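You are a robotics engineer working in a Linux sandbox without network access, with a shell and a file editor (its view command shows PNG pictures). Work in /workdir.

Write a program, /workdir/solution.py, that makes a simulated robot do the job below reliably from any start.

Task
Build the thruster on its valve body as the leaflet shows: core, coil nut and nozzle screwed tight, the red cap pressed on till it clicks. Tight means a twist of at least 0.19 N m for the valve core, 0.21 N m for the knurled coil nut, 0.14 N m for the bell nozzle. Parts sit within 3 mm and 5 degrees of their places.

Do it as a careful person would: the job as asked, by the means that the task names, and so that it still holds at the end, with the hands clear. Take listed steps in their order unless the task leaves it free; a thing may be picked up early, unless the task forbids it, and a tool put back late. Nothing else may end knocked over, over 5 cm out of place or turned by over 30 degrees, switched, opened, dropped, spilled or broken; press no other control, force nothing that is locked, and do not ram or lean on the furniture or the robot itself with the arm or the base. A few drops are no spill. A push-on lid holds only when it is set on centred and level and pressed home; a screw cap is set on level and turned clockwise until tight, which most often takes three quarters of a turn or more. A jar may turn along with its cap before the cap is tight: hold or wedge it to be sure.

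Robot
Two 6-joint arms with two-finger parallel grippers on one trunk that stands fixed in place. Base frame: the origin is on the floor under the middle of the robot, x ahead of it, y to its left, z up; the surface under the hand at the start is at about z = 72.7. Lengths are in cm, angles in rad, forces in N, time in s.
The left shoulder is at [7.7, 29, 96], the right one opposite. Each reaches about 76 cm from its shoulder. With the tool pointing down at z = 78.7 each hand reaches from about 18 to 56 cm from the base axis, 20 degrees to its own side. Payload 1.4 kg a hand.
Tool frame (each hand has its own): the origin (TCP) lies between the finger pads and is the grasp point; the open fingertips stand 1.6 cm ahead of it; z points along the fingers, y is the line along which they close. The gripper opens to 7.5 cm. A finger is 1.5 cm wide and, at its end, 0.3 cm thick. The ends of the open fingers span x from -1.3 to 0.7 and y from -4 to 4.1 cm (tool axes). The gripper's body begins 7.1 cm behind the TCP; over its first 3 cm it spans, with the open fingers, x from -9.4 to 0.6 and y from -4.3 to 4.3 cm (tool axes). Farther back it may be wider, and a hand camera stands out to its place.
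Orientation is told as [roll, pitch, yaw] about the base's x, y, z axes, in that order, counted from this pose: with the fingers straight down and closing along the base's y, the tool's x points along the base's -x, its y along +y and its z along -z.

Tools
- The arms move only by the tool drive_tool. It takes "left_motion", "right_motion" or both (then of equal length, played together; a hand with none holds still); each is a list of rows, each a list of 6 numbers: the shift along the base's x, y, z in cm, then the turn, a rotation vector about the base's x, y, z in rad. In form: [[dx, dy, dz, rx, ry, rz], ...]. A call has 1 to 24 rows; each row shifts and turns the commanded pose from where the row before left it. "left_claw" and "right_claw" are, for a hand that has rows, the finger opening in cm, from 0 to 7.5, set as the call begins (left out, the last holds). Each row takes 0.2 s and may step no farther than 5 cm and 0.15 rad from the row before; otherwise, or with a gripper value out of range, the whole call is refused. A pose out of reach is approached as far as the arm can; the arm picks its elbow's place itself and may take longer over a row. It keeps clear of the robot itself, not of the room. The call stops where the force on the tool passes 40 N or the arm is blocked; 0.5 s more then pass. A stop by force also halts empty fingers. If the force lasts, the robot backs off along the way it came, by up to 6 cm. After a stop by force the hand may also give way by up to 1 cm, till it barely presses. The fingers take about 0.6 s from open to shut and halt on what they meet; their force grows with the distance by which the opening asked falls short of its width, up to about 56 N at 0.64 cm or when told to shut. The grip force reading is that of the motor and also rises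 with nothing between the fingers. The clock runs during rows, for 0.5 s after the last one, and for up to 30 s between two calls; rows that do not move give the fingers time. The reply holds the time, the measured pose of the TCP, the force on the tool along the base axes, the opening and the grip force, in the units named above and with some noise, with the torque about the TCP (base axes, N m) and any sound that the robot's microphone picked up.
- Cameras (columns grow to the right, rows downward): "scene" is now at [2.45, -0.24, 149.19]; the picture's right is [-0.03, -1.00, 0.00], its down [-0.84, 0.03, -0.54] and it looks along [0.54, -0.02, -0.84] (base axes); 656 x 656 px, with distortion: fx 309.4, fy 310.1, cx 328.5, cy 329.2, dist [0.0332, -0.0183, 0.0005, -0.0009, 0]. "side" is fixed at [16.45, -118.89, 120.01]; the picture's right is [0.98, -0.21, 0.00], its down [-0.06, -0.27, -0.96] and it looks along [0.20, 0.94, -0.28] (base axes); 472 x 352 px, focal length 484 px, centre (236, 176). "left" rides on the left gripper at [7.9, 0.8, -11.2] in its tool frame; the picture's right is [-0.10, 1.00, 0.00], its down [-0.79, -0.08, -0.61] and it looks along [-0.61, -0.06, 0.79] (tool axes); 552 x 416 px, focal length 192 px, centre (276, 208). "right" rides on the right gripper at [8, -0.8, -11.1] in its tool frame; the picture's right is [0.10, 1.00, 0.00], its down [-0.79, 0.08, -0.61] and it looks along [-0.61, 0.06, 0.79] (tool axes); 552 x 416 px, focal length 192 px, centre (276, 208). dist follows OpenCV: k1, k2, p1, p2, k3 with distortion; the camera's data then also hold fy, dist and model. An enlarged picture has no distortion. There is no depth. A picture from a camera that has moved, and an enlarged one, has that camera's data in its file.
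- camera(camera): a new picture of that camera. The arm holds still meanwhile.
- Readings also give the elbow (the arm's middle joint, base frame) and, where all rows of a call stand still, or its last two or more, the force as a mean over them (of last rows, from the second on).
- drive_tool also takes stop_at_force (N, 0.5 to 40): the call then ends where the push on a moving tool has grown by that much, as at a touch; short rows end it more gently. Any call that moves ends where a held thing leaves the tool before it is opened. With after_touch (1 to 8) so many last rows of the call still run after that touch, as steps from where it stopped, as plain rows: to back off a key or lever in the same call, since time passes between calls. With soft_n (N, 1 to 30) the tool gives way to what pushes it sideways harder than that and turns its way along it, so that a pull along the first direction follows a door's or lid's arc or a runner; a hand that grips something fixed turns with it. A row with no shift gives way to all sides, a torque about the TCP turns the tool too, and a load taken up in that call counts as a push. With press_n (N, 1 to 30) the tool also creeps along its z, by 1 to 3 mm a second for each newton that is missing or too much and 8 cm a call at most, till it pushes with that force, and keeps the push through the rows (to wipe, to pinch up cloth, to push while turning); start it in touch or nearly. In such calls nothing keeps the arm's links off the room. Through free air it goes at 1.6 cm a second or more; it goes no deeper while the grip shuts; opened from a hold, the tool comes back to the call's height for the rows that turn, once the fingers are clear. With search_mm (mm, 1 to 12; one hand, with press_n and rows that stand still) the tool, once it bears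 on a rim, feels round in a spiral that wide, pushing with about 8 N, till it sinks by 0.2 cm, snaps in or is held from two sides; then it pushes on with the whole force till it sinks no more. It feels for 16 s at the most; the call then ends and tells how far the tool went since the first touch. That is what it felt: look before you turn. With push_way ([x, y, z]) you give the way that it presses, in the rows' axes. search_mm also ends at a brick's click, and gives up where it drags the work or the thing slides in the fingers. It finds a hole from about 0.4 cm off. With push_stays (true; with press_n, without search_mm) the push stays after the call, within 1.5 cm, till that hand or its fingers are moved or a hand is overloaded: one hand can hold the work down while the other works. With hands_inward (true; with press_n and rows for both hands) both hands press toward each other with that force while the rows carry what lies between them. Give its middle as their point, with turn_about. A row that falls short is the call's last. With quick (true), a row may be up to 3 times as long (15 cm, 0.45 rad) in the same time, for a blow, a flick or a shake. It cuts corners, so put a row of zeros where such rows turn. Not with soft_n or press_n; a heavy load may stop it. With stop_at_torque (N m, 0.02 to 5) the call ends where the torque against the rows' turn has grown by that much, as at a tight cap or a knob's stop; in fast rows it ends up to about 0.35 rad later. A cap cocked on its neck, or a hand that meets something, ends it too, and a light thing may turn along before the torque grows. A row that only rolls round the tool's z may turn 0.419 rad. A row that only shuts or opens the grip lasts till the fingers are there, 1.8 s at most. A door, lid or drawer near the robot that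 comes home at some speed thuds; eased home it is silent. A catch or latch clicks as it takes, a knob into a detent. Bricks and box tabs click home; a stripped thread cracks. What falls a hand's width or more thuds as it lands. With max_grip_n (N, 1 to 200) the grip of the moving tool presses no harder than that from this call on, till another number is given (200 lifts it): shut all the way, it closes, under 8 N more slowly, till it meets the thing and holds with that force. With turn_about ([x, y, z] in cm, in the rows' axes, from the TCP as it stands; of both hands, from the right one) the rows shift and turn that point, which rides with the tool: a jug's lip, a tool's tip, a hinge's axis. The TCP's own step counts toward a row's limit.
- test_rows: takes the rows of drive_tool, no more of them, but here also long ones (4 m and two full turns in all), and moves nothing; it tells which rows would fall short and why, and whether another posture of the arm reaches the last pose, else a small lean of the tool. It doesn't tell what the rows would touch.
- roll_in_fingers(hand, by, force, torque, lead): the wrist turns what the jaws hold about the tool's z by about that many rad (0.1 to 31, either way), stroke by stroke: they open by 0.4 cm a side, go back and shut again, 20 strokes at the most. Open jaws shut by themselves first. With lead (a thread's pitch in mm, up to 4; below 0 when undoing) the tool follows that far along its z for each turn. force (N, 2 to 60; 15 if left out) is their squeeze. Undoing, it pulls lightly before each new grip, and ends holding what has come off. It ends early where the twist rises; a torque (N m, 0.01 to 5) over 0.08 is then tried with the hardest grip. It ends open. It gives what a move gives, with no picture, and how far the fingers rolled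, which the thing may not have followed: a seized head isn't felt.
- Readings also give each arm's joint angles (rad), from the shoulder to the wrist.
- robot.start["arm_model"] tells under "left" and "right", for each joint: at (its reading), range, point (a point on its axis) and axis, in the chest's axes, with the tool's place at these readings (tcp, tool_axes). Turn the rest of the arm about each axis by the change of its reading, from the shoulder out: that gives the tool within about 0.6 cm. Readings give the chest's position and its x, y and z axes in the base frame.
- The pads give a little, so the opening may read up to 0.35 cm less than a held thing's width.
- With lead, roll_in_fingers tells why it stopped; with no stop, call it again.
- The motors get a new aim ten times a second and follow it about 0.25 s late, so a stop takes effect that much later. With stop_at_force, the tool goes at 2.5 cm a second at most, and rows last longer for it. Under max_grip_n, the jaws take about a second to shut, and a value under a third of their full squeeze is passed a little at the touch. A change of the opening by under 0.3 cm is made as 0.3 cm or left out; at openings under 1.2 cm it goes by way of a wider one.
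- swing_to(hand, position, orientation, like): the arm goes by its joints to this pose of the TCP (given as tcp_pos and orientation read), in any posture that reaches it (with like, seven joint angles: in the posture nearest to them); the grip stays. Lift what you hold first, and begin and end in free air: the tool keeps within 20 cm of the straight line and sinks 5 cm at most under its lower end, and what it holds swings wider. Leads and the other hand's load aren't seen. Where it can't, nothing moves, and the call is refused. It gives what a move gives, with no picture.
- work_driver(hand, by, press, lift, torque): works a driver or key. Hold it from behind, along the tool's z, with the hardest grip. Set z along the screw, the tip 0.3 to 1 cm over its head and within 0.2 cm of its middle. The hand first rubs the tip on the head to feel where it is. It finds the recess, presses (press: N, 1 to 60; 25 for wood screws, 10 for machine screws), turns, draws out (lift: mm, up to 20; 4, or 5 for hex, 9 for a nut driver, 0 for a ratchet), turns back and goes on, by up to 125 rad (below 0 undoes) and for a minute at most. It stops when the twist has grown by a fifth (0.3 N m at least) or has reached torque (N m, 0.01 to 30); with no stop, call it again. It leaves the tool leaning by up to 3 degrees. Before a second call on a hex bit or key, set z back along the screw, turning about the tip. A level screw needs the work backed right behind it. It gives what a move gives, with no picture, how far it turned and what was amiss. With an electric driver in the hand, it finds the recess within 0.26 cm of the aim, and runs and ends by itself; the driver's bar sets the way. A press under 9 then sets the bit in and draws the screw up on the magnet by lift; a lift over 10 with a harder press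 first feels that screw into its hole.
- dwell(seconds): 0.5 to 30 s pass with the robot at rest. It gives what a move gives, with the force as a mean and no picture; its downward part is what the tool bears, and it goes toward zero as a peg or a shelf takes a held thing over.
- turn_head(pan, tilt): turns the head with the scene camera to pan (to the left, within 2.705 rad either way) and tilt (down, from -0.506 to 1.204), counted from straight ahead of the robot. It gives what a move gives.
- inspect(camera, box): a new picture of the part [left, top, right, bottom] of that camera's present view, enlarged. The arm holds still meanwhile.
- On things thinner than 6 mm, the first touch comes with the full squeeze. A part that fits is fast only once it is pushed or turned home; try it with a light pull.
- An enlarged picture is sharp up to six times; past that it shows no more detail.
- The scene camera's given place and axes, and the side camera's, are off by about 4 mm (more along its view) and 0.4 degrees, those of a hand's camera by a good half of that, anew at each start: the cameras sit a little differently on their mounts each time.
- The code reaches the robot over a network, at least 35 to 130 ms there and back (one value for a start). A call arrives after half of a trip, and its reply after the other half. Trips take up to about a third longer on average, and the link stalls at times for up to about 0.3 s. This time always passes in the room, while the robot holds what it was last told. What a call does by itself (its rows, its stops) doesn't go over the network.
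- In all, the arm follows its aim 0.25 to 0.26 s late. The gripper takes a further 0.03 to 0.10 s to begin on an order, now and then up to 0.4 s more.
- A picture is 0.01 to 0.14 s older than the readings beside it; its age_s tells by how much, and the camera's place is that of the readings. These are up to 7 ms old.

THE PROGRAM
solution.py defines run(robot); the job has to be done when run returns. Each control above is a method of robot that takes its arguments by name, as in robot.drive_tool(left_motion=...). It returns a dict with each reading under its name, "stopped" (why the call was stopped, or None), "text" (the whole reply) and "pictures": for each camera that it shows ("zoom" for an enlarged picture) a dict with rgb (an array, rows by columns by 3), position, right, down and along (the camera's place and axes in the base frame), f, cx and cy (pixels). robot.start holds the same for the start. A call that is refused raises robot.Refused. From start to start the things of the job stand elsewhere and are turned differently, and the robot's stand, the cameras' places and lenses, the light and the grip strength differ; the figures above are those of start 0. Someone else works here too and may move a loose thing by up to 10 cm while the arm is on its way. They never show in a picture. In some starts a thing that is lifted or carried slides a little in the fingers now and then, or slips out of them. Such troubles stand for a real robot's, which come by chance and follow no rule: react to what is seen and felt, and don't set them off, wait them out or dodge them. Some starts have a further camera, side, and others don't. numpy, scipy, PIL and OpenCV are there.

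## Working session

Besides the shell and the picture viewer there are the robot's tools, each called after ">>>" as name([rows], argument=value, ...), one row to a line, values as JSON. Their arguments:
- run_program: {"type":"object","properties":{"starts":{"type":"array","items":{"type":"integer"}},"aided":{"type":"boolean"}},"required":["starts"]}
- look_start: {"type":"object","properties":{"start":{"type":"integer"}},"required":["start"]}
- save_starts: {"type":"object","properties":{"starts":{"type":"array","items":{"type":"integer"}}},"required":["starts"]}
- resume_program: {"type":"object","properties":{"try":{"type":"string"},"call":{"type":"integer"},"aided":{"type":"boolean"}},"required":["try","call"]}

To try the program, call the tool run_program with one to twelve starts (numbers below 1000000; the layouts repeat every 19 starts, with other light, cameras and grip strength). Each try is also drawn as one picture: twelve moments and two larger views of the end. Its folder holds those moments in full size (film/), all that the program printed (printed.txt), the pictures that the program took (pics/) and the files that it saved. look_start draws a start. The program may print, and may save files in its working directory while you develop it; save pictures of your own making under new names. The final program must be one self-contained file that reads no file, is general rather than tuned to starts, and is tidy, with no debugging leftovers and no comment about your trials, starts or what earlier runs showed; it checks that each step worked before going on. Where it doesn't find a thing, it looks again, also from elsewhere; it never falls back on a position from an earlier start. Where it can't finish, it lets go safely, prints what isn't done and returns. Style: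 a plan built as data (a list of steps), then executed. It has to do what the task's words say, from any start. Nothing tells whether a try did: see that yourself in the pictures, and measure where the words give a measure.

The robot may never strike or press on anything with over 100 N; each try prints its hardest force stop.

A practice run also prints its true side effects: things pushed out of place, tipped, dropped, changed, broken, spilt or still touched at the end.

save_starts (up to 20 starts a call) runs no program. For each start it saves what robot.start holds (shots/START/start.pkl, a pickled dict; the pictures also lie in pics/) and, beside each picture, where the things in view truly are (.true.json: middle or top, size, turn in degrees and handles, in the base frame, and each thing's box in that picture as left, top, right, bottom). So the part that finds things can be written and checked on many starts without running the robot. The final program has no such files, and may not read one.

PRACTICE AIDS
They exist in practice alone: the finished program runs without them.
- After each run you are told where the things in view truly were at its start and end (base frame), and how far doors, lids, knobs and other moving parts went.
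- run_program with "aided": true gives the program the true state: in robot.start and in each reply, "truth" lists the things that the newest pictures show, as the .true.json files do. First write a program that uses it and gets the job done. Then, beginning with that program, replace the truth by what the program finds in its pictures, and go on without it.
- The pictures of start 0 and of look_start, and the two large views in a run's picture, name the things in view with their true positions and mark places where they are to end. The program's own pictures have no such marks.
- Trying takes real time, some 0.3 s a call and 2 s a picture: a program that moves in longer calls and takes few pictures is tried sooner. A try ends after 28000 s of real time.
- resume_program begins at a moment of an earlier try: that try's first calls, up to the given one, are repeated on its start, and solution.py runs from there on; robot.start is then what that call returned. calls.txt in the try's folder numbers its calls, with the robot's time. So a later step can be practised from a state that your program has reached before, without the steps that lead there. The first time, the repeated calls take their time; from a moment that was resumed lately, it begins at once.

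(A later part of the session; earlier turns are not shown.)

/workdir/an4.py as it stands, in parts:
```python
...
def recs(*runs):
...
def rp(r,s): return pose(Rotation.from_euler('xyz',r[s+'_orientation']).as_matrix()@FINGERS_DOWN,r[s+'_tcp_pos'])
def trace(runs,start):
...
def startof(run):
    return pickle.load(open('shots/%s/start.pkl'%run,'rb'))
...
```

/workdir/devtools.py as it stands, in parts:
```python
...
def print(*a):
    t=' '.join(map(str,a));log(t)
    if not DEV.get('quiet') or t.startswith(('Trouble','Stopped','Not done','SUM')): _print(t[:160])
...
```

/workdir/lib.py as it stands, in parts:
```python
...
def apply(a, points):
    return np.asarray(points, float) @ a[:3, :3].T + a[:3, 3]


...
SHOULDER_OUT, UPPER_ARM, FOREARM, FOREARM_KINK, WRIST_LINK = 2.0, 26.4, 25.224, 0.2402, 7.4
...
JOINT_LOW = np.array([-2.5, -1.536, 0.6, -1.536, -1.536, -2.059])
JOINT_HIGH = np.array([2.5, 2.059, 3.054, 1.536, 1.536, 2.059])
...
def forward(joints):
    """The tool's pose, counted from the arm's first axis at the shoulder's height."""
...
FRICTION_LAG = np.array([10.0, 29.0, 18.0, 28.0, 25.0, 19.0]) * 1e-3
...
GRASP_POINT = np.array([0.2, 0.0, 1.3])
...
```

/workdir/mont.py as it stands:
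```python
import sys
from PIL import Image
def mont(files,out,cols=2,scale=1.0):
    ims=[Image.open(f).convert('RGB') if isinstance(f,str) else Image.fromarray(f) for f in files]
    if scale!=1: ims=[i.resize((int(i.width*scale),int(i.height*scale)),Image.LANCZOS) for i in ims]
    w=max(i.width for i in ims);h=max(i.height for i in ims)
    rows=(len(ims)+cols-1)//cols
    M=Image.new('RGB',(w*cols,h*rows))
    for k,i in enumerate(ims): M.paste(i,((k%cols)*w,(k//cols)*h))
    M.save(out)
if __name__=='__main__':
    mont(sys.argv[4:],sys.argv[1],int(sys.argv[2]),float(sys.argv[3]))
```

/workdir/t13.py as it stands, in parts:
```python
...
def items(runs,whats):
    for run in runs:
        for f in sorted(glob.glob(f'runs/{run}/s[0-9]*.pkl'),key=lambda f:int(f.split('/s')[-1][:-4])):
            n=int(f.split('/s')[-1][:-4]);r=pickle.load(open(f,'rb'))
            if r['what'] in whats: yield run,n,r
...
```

```bash
cd /workdir; for s in 29 30 41 42; do echo == $s; grep ' back \|strokes' runs/029_start$s/log.txt | sed 's/^ *[0-9]*@[0-9]* //; s/back //' | tr '\n' ' ' | sed 's/strokes/\nstrokes/g'; echo; done
```

```text
== 29

strokes left 5.99 40.00 50.00 140.00 [0.14 -0.11 0.05] 1 [-0.07 -0.00 0.08] 0 [0.04 -0.05 0.05] 0 [0.06 -0.00 -0.01] 0 [0.08 -0.04 0.10] 0 [-0.04 0.05 0.01] 0 [0.03 -0.11 0.10] 0 [0.05 0.10 -0.04] 0 [0.03 0.06 0.03] 2 
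strokes left 6.03 40.00 50.00 140.00 [-0.13 0.21 -0.06] 1 [0.01 0.05 -0.01] 0 [-0.10 0.09 -0.13] 1 [0.07 0.06 0.10] 0 [-0.01 -0.04 0.08] 0 [0.00 -0.03 0.04] 0 [-0.08 0.09 0.04] 0 [-0.04 0.05 0.13] 0 [0.03 -0.01 0.11] 0 [0.09 -0.04 0.09] 0 [-0.01 0.04 0.15] 0 [0.04 0.01 -0.04] 0 [0.03 -0.06 -0.03] 3 [-0.05 -0.05 -0.02] 1 [-0.09 0.09 -0.18] 3 [-0.12 0.12 -0.30] 3 [-0.00 0.00 -0.19] 3 
strokes left 6.30 45.00 50.00 140.00 [0.11 -0.14 0.20] 3 [-0.00 -0.06 0.08] 0 [0.04 0.05 0.14] 0 [-0.14 -0.09 0.02] 0 [0.05 0.06 -0.25] 3 [0.12 -0.05 -0.03] 0 [-0.01 -0.10 0.03] 0 [-0.06 0.05 0.04] 0 [0.06 0.12 0.06] 2 
== 30

strokes left 6.11 40.00 40.00 140.00 [-0.00 0.02 -0.21] 3 [-0.06 -0.20 0.05] 1 [-0.10 -0.26 0.07] 0 [-0.03 -0.24 0.03] 0 [-0.20 -0.10 0.02] 1 [0.12 -0.23 0.13] 0 [-0.17 -0.04 0.10] 0 [-0.04 -0.16 -0.04] 0 [0.19 -0.09 0.37] 3 
strokes left 6.26 45.00 40.00 140.00 [-0.38 0.27 -0.60] 3 
strokes left 6.23 45.00 40.00 140.00 [0.11 0.17 -0.01] 2 [0.10 -0.07 0.06] 1 [-0.05 0.04 -0.13] 0 [0.04 0.10 0.03] 0 [0.01 -0.07 0.13] 0 [0.18 -0.03 0.11] 0 [-0.06 0.16 0.09] 0 [0.02 -0.11 0.06] 0 [-0.01 -0.01 -0.08] 2 [0.01 -0.08 0.03] 1 [0.01 -0.16 0.04] 0 [-0.09 -0.14 -0.02] 1 [0.07 0.08 -0.06] 0 [0.00 -0.02 -0.04] 1 [0.03 0.06 -0.09] 0 [0.04 0.08 0.10] 0 [0.03 0.01 -0.11] 2 
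strokes left 6.74 50.00 40.00 140.00 [-0.03 -0.11 0.06] 2 [-0.02 -0.12 -0.10] 1 [-0.11 0.02 -0.08] 1 [0.07 -0.04 0.00] 0 [-0.01 -0.05 0.15] 0 [0.09 0.08 0.02] 2 [0.06 -0.15 0.04] 0 [0.07 0.02 0.03] 0 [0.12 -0.10 0.12] 1 
== 41

strokes left 7.17 45.00 40.00 120.00 [0.11 0.16 0.13] 1 [-0.14 0.01 -0.13] 0 [-0.00 0.05 0.02] 0 [0.00 -0.04 0.04] 0 [-0.04 0.03 -0.01] 0 [0.15 -0.01 0.04] 0 [-0.01 -0.01 0.04] 0 [-0.06 -0.12 -0.01] 1 [0.04 0.10 -0.00] 0 [0.05 0.04 0.09] 0 [-0.05 0.18 -0.10] 1 
strokes left 7.28 50.00 40.00 120.00 [-0.01 0.12 -0.06] 2 [-0.21 0.06 -0.13] 1 [-0.08 -0.10 -0.04] 2 [0.09 0.09 -0.10] 1 [0.15 0.25 -0.03] 0 [-0.11 0.02 -0.03] 1 [0.00 0.01 0.01] 1 [0.19 0.15 -0.00] 1 [0.06 0.22 0.08] 1 [-0.07 -0.02 -0.13] 2 [0.09 0.21 0.14] 0 [0.03 0.20 0.01] 3 [0.06 0.20 -0.14] 0 [0.02 -0.01 0.01] 3 [0.02 0.17 0.04] 0 [0.01 0.25 -0.08] 0 [-0.00 -0.00 -0.04] 1 [0.13 0.17 -0.11] 0 [0.17 0.22 0.04] 0 [0.12 0.06 0.06] 1 
strokes left 7.65 55.00 40.00 120.00 [-0.08 -0.01 0.13] 2 [0.16 0.22 0.72] 2 
strokes left 7.66 55.00 40.00 120.00 [-0.06 0.22 -0.12] 3 [-0.08 0.13 -0.13] 1 [-0.06 0.06 -0.11] 1 [0.03 -0.04 -0.07] 1 [0.01 0.17 -0.09] 1 [0.23 0.03 0.07] 0 [0.10 0.23 0.06] 0 [0.11 0.24 -0.05] 0 [-0.26 0.11 0.00] 3 
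== 42

strokes left 7.97 45.00 40.00 120.00 [-0.41 0.21 -0.32] 3 [-0.06 -0.25 -0.11] 1 [-0.07 -0.02 -0.07] 1 [0.03 0.13 -0.03] 1 [0.14 -0.07 0.13] 3 [-0.09 0.13 0.12] 3 [0.17 0.06 0.08] 3 [0.20 0.16 -0.02] 1 [0.15 -0.02 0.11] 2 [-0.06 -0.01 0.06] 2 [0.06 0.17 -0.15] 1 
strokes right 10.16 60.00 90.00 100.00 [0.05 0.15 0.07] 3 [-0.46 -0.27 -0.56] 1 
strokes right 10.05 60.00 90.00 100.00 [0.06 -0.09 -0.01] 2 [-0.10 0.25 -0.04] 0 [-0.07 0.09 0.00] 0 [-0.07 -0.10 -0.06] 0 [-0.04 0.07 0.13] 0 [0.05 -0.04 -0.02] 0 [0.13 0.11 0.09] 3 [0.18 0.17 0.05] 1 [0.03 -0.10 -0.04] 1 [-0.01 0.09 0.02] 0 [0.00 -0.04 0.09] 0 [-0.08 -0.09 -0.06] 0 [0.04 -0.00 0.00] 0 [0.13 -0.07 -0.10] 0 [0.01 -0.11 -0.13] 1 [-0.01 0.06 -0.03] 0 [-0.04 0.06 0.02] 0 [0.06 -0.09 0.02] 0 [0.02 0.07 -0.02] 0 [0.01 -0.16 -0.04] 0 [-0.08 0.18 0.08] 0 [0.14 -0.10 0.02] 0 [0.29 -0.24 -0.80] 1 
strokes right 10.01 60.00 90.00 100.00 [-0.06 0.06 -0.01] 3 [0.03 -0.00 0.24] 3 
strokes left 8.37 55.00 30.00 110.00 [0.02 0.14 -0.11] 1 [-0.03 0.24 0.14] 0 [0.09 0.02 0.05] 0 [-0.12 0.02 0.02] 0 [0.01 -0.01 -0.07] 0 [0.10 0.04 0.06] 0 [-0.04 -0.13 -0.03] 0 [0.09 0.04 0.08] 0 [0.01 0.03 0.01] 0 [-0.11 -0.20 0.12] 1 [0.04 0.06 -0.03] 0 [0.09 -0.17 0.10] 2 
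```

```bash
cd /workdir; export OMP_NUM_THREADS=1; cat > an8.py <<'E'
from an4 import *
import matplotlib
E
cat > an8.py <<'E'
from an4 import *
np.set_printoptions(precision=1)
def grav(q):
    sw,sh,el,pi,sy,ro=q;fore=sh+el-FOREARM_KINK
    T=forward(q);c=apply(T,(-3,0,-11));r=c[0]*np.cos(sw)+c[1]*np.sin(sw)
    e=SHOULDER_OUT+UPPER_ARM*np.sin(sh);w=e+FOREARM*np.sin(fore)
    J=np.array([(apply(forward(q+d),(-3,0,-11))[2]-c[2])/1e-4 for d in 1e-4*np.eye(6)])
    g=-J*1.2*9.81/100
    g[1]+=9.81/100*(1.3*(e-2)*.5+1.2*((e+w)/2-2)+.4*(w-2));g[2]+=9.81/100*(1.2*(w-e)/2+.4*(w-e))
    return g
rows={}
for run in sys.argv[1:]:
    stopped=set();held={}
    for d in trace([run],startof(run.split('start')[1])):
        s=d['s']
        if d['r']['stopped']: stopped.add(s)
        if s in stopped or d['load'] or d['r'][s+'_finger_gap']<d['k'][s+'_claw']-.3 or d['k'][s+'_claw']==0: continue
        a=d['aims']
        if len(a)<3: continue
        for j in range(6):
            df=np.diff(a[:,j]);k=len(df)-1
            while k>0 and abs(df[k])<1e-3:k-=1
            sg=np.sign(df[k]);run_=0
            while k>=0 and df[k]*sg>-1e-3: run_+=df[k]*sg;k-=1
            if run_>2.6*FRICTION_LAG[j]+.01: rows.setdefault((run,s,j),[]).append((sg,grav(d['q'])[j],(a[-1,j]-d['q'][j])*1e3))
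for j in range(6):
  print('joint',j)
  for (run,s,jj),v in rows.items():
    if jj!=j or len(v)<12: continue
    sg,g,y=np.array(v).T;o=[]
    for A in (np.c_[sg*0+1,sg],np.c_[sg*0+1,sg,g,sg*abs(g)]):
        c=np.linalg.lstsq(A,y,rcond=None)[0];o.append('%s rms %.1f'%(c,np.std(A@c-y)))
    print('  ',run[-2:],s[0],len(v),'g %.1f..%.1f'%(g.min(),g.max()),' | '.join(o))
E
python an8.py 029_start29 029_start30 029_start41 029_start42
cat > an9.py <<'E'
from an4 import *
np.set_printoptions(precision=2)
for run in sys.argv[1:]:
    out=[]
    for n,k,r,l in recs(run):
        s='left' if 'left_motion' in k else 'right'
        if 'stop_at_torque' in k and not r['stopped']:
            T=rp(r,s);arm=-(T[:3,:3]@GRASP_POINT)/100
            out.append((r[s+'_torque'][2],r[s+'_torque'][2]+np.cross(arm,r[s+'_ft_force'])[2]))
    o=np.array(out);print(run,len(o),np.percentile(o,[0,10,50,90,95],axis=0).T)
E
python an9.py 029_start29 029_start30 029_start41 029_start42
```

```text
joint 0
   29 l 17 g -0.0..-0.0 [0.7 8.8] rms 1.5 | [0.7 8.8 0.0 0.0] rms 1.5
   30 r 13 g -0.0..-0.0 [-0.3  8.1] rms 3.0 | [-0.3  8.1  0.0  0.0] rms 3.0
joint 1
   30 r 16 g 4.7..12.8 [ 0.0 27.2] rms 7.2 | [ 4.3 12.8 -0.6  1.6] rms 3.3
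   41 l 20 g 4.8..13.4 [-3.1 32.0] rms 7.2 | [ 9.7 18.0 -1.1  1.2] rms 2.6
   41 r 12 g 4.9..14.5 [-7.7 27.8] rms 7.5 | [-3.7 14.2 -0.6  1.6] rms 3.6
   42 r 35 g 4.3..14.2 [-28.0  44.4] rms 17.5 | [-1.7 -8.6 -1.7  4.4] rms 5.9
joint 2
   29 l 16 g 3.3..5.6 [-1.8 20.1] rms 6.6 | [-13.2  17.0   2.2   0.7] rms 6.5
   30 l 15 g 3.1..5.6 [-15.7  25.6] rms 7.5 | [ 6.0  7.4 -4.0  3.3] rms 7.5
   30 r 14 g 4.7..6.1 [-8.7 22.8] rms 7.3 | [  95.7 -101.2  -18.3   22.0] rms 2.9
   41 l 18 g 5.4..6.2 [-4.5 18.3] rms 5.2 | [  7.6 -39.9  -1.9  10.2] rms 5.0
   42 r 37 g 4.3..6.4 [32.8 33.3] rms 27.4 | [-402.4  213.1   71.0  -28.9] rms 20.1
joint 3
   29 l 19 g -0.4..0.9 [-2.5 27.8] rms 4.9 | [-2.7 28.2  0.9 -1.6] rms 4.8
   30 r 18 g 0.0..0.9 [ 1.5 23.4] rms 8.9 | [ 3.0 16.4  1.2 14.5] rms 7.9
   30 l 15 g -0.5..0.6 [-0.2 20.8] rms 6.1 | [-1.7 15.9 -3.0  9.4] rms 5.9
   41 l 18 g 0.1..1.0 [-0.4 24.4] rms 3.7 | [-0.9 23.2  1.9  3.0] rms 3.7
   42 r 38 g 0.3..1.3 [-20.4  33.8] rms 25.4 | [ 17.4  20.9 -47.5   7.4] rms 23.5
joint 4
   42 r 32 g -0.3..0.3 [-12.5  26.5] rms 6.5 | [-8.2 25.6 28.5 -5.9] rms 5.3
joint 5
   29 l 16 g -0.0..0.0 [-2.4 18.2] rms 2.9 | [  -2.6   19.9 -263.9 -722.6] rms 1.4
   30 l 15 g -0.0..0.0 [ 0.8 22.0] rms 3.3 | [   1.7   17.4  -16.5 1637.4] rms 1.8
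   41 l 14 g -0.0..0.0 [ 2.4 17.7] rms 2.3 | [  2.3  17.8 -32.1 -32.1] rms 2.3
   42 r 33 g -0.0..0.0 [-17.1  29.1] rms 9.3 | [  -9.4   15.9  501.5 1492.5] rms 6.0
029_start29 30 [[0.03 0.04 0.07 0.10 0.10]
 [0.05 0.06 0.09 0.12 0.12]]
029_start30 26 [[0.02 0.04 0.07 0.11 0.12]
 [0.06 0.07 0.10 0.14 0.14]]
029_start41 35 [[0.03 0.06 0.09 0.12 0.13]
 [0.05 0.09 0.11 0.14 0.16]]
029_start42 39 [[0.03 0.05 0.07 0.10 0.11]
 [0.08 0.09 0.12 0.14 0.15]]
```

```bash
cd /workdir; export OMP_NUM_THREADS=1; cat > an10.py <<'E'
from an4 import *
run=sys.argv[1];side=sys.argv[2]
for d in trace([run],startof(run.split('start')[1])):
    if d['s'][0]==side and int(sys.argv[3])<=d['n']<=int(sys.argv[4]):
        f=lambda v:' '.join('%4.0f'%x for x in v*1e3);a=d['aims']
        room=np.minimum(a-JOINT_LOW,JOINT_HIGH-a).min(0)
        print(d['n'],'%2d'%(len(a)-1),'q',' '.join('%5.2f'%x for x in d['q']),'| last',f(a[-1]-a[max(len(a)-3,0)]),'| lag',f(a[-1]-d['q']),'room j%d %.2f'%(room.argmin(),room.min()),'S' if d['r']['stopped'] else '', d['r'].get('note',''))
E
python an10.py 029_start42 r 0 312; python - <<'E'
from an4 import *
r=recs('029_start42');print(r[5][2].keys())
E
```

```text
3 15 q -0.90 -0.08  1.81  1.20 -0.01 -0.00 | last  -31   -7    4   -1   -0   11 | lag  -11  -20   12  -14  -14   19 room j3 0.28  
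19 22 q  0.49  1.01  0.95  0.77  0.38  0.71 | last   18   15  -12   -6    5    9 | lag    2   31  -24  -10   18   16 room j2 0.32  
22 14 q  0.80  1.01  1.05  0.64 -0.38 -0.66 | last    6   -1    3   -3  -15  -26 | lag    7  -44   18  -20  -22  -16 room j2 0.32  
23  3 q  0.81  0.99  1.04  0.66 -0.40 -0.65 | last    4   -5  -10    7   -8    2 | lag    6  -43  -26   24  -22   13 room j2 0.41  
26  9 q  0.65  0.78  1.51 -0.02  0.07 -0.02 | last   -8  -11   23  -33   23   31 | lag  -10  -44   21  -24   23   17 room j2 0.41  
29  9 q  0.55  0.84  1.07  0.76  0.20  0.37 | last   -5    4  -23   40    6   19 | lag   -6   31  -30   29   18   13 room j2 0.44  
32 22 q -0.95 -0.13  1.83  1.14  0.03  0.02 | last  -30  -19   16    8   -3   -7 | lag   -5  -18   15   16  -19  -15 room j3 0.38  
240 16 q  0.48  0.48  2.15  0.04 -0.68 -1.03 | last   28   11    6  -21  -14  -21 | lag   14   14   12   15  -33  -50 room j3 0.38  
242  4 q  0.48  0.57  2.19 -0.07 -0.69 -1.06 | last    0   34    4  -38   -0   -0 | lag   12   15   11   17  -24  -51 room j4 0.82  
243  2 q  0.47  0.60  2.19 -0.11 -0.68 -1.06 | last  -23   35  -40  -36   48    8 | lag   -0   13  -27   18   12  -45 room j4 0.82  
244  2 q  0.47  0.60  2.19 -0.11 -0.68 -1.05 | last    2  -10    8    7    6   33 | lag    3    5  -16   30   10  -18 room j4 0.87  
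245  2 q  0.47  0.60  2.19 -0.09 -0.67 -1.05 | last    0    1   -0   44   -8   -8 | lag    3    4  -14   55    2  -23 room j4 0.86  
246  1 q  0.47  0.60  2.19 -0.09 -0.67 -1.05 | last    0    0    0   -0    0    0 | lag    4    5  -15   55   -1  -26 room j4 0.86  
247  4 q  0.47  0.50  2.17  0.03 -0.67 -1.05 | last    0  -33   -7   40   -0   -0 | lag    4  -42  -25   56    1  -25 room j4 0.86  
249 20 q  0.64  0.96  0.86  0.47  0.08  0.02 | last   -7   29  -44   15    5    5 | lag    4    8    8   13   -8   -7 room j2 0.26  
252  2 q  0.64  0.98  0.84  0.48  0.10  0.05 | last    3   22  -12  -10   26   33 | lag    7    9   12   -1   -2    1 room j2 0.25  
253  2 q  0.64  1.00  0.84  0.47  0.11  0.07 | last    1   14   -7   -1    5   17 | lag    8    7    5    5  -11   -6 room j2 0.25  
254  2 q  0.64  1.01  0.83  0.48  0.11  0.09 | last   -0    8   -3   -1   -5   18 | lag    8    8   11   -2  -17   -4 room j2 0.24  
255  2 q  0.64  1.02  0.83  0.47  0.11  0.10 | last   -0   11   -6   -0    0    6 | lag    8    9    3    3  -16   -7 room j2 0.24  
256  2 q  0.64  1.01  0.82  0.47  0.11  0.09 | last   -0  -12   -2    2   -0  -38 | lag    8    1   13   -0  -15  -39 room j2 0.23  
257  2 q  0.64  1.02  0.81  0.49  0.11  0.08 | last    0    0    3   17    0   -3 | lag    8   -2   25   -2  -15  -33 room j2 0.23  
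258  1 q  0.64  1.03  0.84  0.46  0.11  0.08 | last   -0    5   44  -61   -0    3 | lag    8   -5   38  -33  -16  -29 room j2 0.24  
259  2 q  0.64  1.03  0.86  0.44  0.11  0.08 | last   -0   14   17  -21    0   -0 | lag    8    6   41  -35  -15  -29 room j2 0.28  
260  2 q  0.64  1.03  0.87  0.42  0.11  0.08 | last   -0    4   16  -20    0    0 | lag    7    9   42  -34  -16  -29 room j2 0.30  
261  2 q  0.64  1.03  0.89  0.40  0.11  0.08 | last   -0    5   15  -20    0    0 | lag    8    9   41  -36  -16  -29 room j2 0.31  
262  2 q  0.64  1.04  0.89  0.39  0.11  0.08 | last   -0    5   14  -19    0    0 | lag    8   10   52  -39  -16  -30 room j2 0.33  
263  2 q  0.64  1.04  0.91  0.37  0.11  0.08 | last   -0    6   13  -19    0    0 | lag    8   12   48  -40  -14  -28 room j2 0.34  
264  2 q  0.64  1.05  0.91  0.36  0.11  0.08 | last   -0    7   11  -18    0    0 | lag    8    9   57  -44  -15  -28 room j2 0.35  
265  2 q  0.64  1.06  0.91  0.35  0.11  0.08 | last   -0    7   11  -18    0    0 | lag    8   11   67  -57  -19  -28 room j2 0.37  
266 20 q  0.65  1.07  0.93  0.34  0.12  0.09 | last   20    3   29    3   -1   -2 | lag   15   10   53   20  -10   -8 room j2 0.33  
268  4 q  0.65  1.05  0.98  0.28  0.09  0.08 | last    6   -6   36  -30   -4   -4 | lag   19  -42   49  -28  -38  -34 room j2 0.38  
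272  1 q  0.66  1.05  0.99  0.28  0.09  0.08 | last    0    1    0    1   -0   -0 | lag   15  -42   41  -25  -38  -32 room j2 0.43  
273  6 q  0.66  1.02  0.83  0.48  0.10  0.08 | last    0   -3  -25   28   -0   -0 | lag   16  -65    9   13  -38  -29 room j2 0.23  
276 23 q -0.94 -0.16  1.80  1.17  0.03  0.02 | last  -23  -15   13   10   -1   -0 | lag  -17  -29   20   30  -29  -15 room j2 0.23  
277  3 q -0.95 -0.10  1.84  1.13  0.04  0.04 | last   -5   16   14  -15    2    3 | lag  -15    7   18  -12    6    9 room j3 0.34  
280 17 q -0.10  0.64  1.96 -0.33  0.50  0.42 | last   14   12    2  -24    7    6 | lag   11    8   50  -47   -3   -5 room j3 0.42  
282  5 q -0.12  0.77  1.97 -0.45  0.50  0.44 | last    0   27   -1  -26   -0   -0 | lag    2    9   43  -43   -7   -8 room j3 1.04  
283  2 q -0.11  0.80  1.95 -0.47  0.50  0.43 | last   24   30  -38  -22  -41  -33 | lag   11    5   17  -50  -42  -34 room j3 1.02  
284  2 q -0.11  0.80  1.95 -0.49  0.48  0.43 | last   -3   -8    6   -8   -6   -3 | lag    7   -4   24  -40  -35  -31 room j3 1.01  
285  2 q -0.11  0.80  1.95 -0.49  0.48  0.42 | last    0   -0    0   46    6   -7 | lag    7   -4   24    5  -29  -28 room j3 1.01  
286  1 q -0.11  0.80  1.95 -0.48  0.48  0.42 | last    0    0   -0    0   -0    0 | lag    7   -4   23   -1  -29  -28 room j3 1.05  
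287  4 q -0.11  0.70  1.96 -0.38  0.48  0.42 | last    0  -32   -1   33   -0   -0 | lag    6  -55   46    6  -28  -23 room j2 1.05  
289 16 q  0.56  0.98  0.88  0.43  0.53  0.46 | last    0    4   31  -35   -0   -0 | lag    9  -14   85  -65   -8  -10 room j2 0.26  
292  2 q  0.56  0.98  0.90  0.42  0.50  0.47 | last   -3   17   -7   11  -66   13 | lag    8    1   58  -44  -43  -10 room j2 0.36  
293  2 q  0.56  1.00  0.90  0.39  0.50  0.47 | last   -0   16   -0  -34    8   -6 | lag    7   -2   62  -48  -32  -17 room j2 0.36  
294  2 q  0.56  1.01  0.91  0.41  0.50  0.46 | last   -0   11   -4   64    1  -32 | lag    7   -6   46    0  -33  -38 room j2 0.36  
295  2 q  0.56  1.01  0.90  0.41  0.50  0.46 | last    0   -8  -11  -11   -0    8 | lag    8  -16   43  -18  -35  -33 room j2 0.35  
296  2 q  0.56  1.02  0.90  0.40  0.50  0.45 | last   -0   -0    8  -50    0  -13 | lag    8  -17   53  -54  -34  -33 room j2 0.35  
297  2 q  0.56  1.01  0.90  0.40  0.50  0.45 | last    0   -0    0   -3   -0    5 | lag    8  -15   50  -55  -34  -29 room j2 0.35  
298  2 q  0.56  1.02  0.93  0.37  0.50  0.45 | last   -1   26   45  -18   -2    0 | lag    7    0   70  -47  -36  -28 room j2 0.35  
299  2 q  0.56  1.03  0.95  0.33  0.50  0.45 | last    0    6   12  -19   -0   -0 | lag    7    4   58  -27  -32  -27 room j2 0.40  
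300  2 q  0.56  1.03  0.95  0.33  0.50  0.45 | last    0    7   11  -18   -0   -0 | lag    7   10   68  -42  -32  -27 room j2 0.41  
304 14 q  0.77  1.07  0.86  0.44 -0.51 -0.59 | last    4   18  -38   35  -20  -31 | lag    8   55  -13   90  -22  -65 room j2 0.24  
305  1 q  0.77  1.09  0.85  0.46 -0.51 -0.61 | last    0    1    0    1    1    0 | lag    8   37  -10   71  -21  -42 room j2 0.24  
306 20 q  0.48  1.11  0.94  0.30  0.86  0.70 | last    2  -13   28  -29  -11  -19 | lag   13  -83   86  -69  -39  -42 room j2 0.24  
308  2 q  0.49  1.07  0.95  0.29  0.86  0.69 | last   11  -31  -11   -6    7  -11 | lag   13  -78   67  -68  -29  -48 room j2 0.41  
309  2 q  0.49  1.08  0.94  0.28  0.87  0.68 | last    1   11    2  -19   43  -13 | lag   14  -71   77  -75    1  -46 room j2 0.41  
310  2 q  0.49  1.08  0.94  0.27  0.86  0.66 | last    5    1   -1   17  -56  -11 | lag   14  -70   71  -47  -42  -40 room j2 0.42  
311  1 q  0.49  1.08  0.94  0.27  0.85  0.66 | last   -0    0   -0    0    0    0 | lag   14  -70   72  -49  -36  -42 room j2 0.42  
312 17 q  0.84  1.06  0.97  0.26 -0.77 -0.63 | last    4   25  -53   55  -24  -37 | lag   28   21  -33   84  -41  -50 room j2 0.34  
dict_keys(['stopped', 'time_s', 'left_tcp_pos', 'left_orientation', 'left_ft_force', 'left_torque', 'left_finger_gap', 'left_grasp_force', 'left_joint angles', 'left_elbow', 'right_tcp_pos', 'right_orientation', 'right_ft_force', 'right_torque', 'right_finger_gap', 'right_grasp_force', 'right_joint angles', 'right_elbow', "left joints allow a turn about the tool's z of", 'chest position', 'chest axes', 'head pan, tilt'])
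```

```bash
cd /workdir; python - <<'E'
import cv2,glob
from mont import mont
ims=[]
for run,ns in (('029_start29',(6,10,14)),('029_start42',(10,14,12)),('029_start30',(12,16)),('029_start41',(14,))):
    for n in ns:
        im=cv2.imread(f'runs/{run}/s{n:02d}.jpg')[...,::-1].copy();cv2.putText(im,f'{run[-2:]}/{n}',(5,25),0,.9,(255,255,0),2);ims.append(im)
mont(ims,'v/a.png',3,1.0)
E
```

```text
(no output)
```

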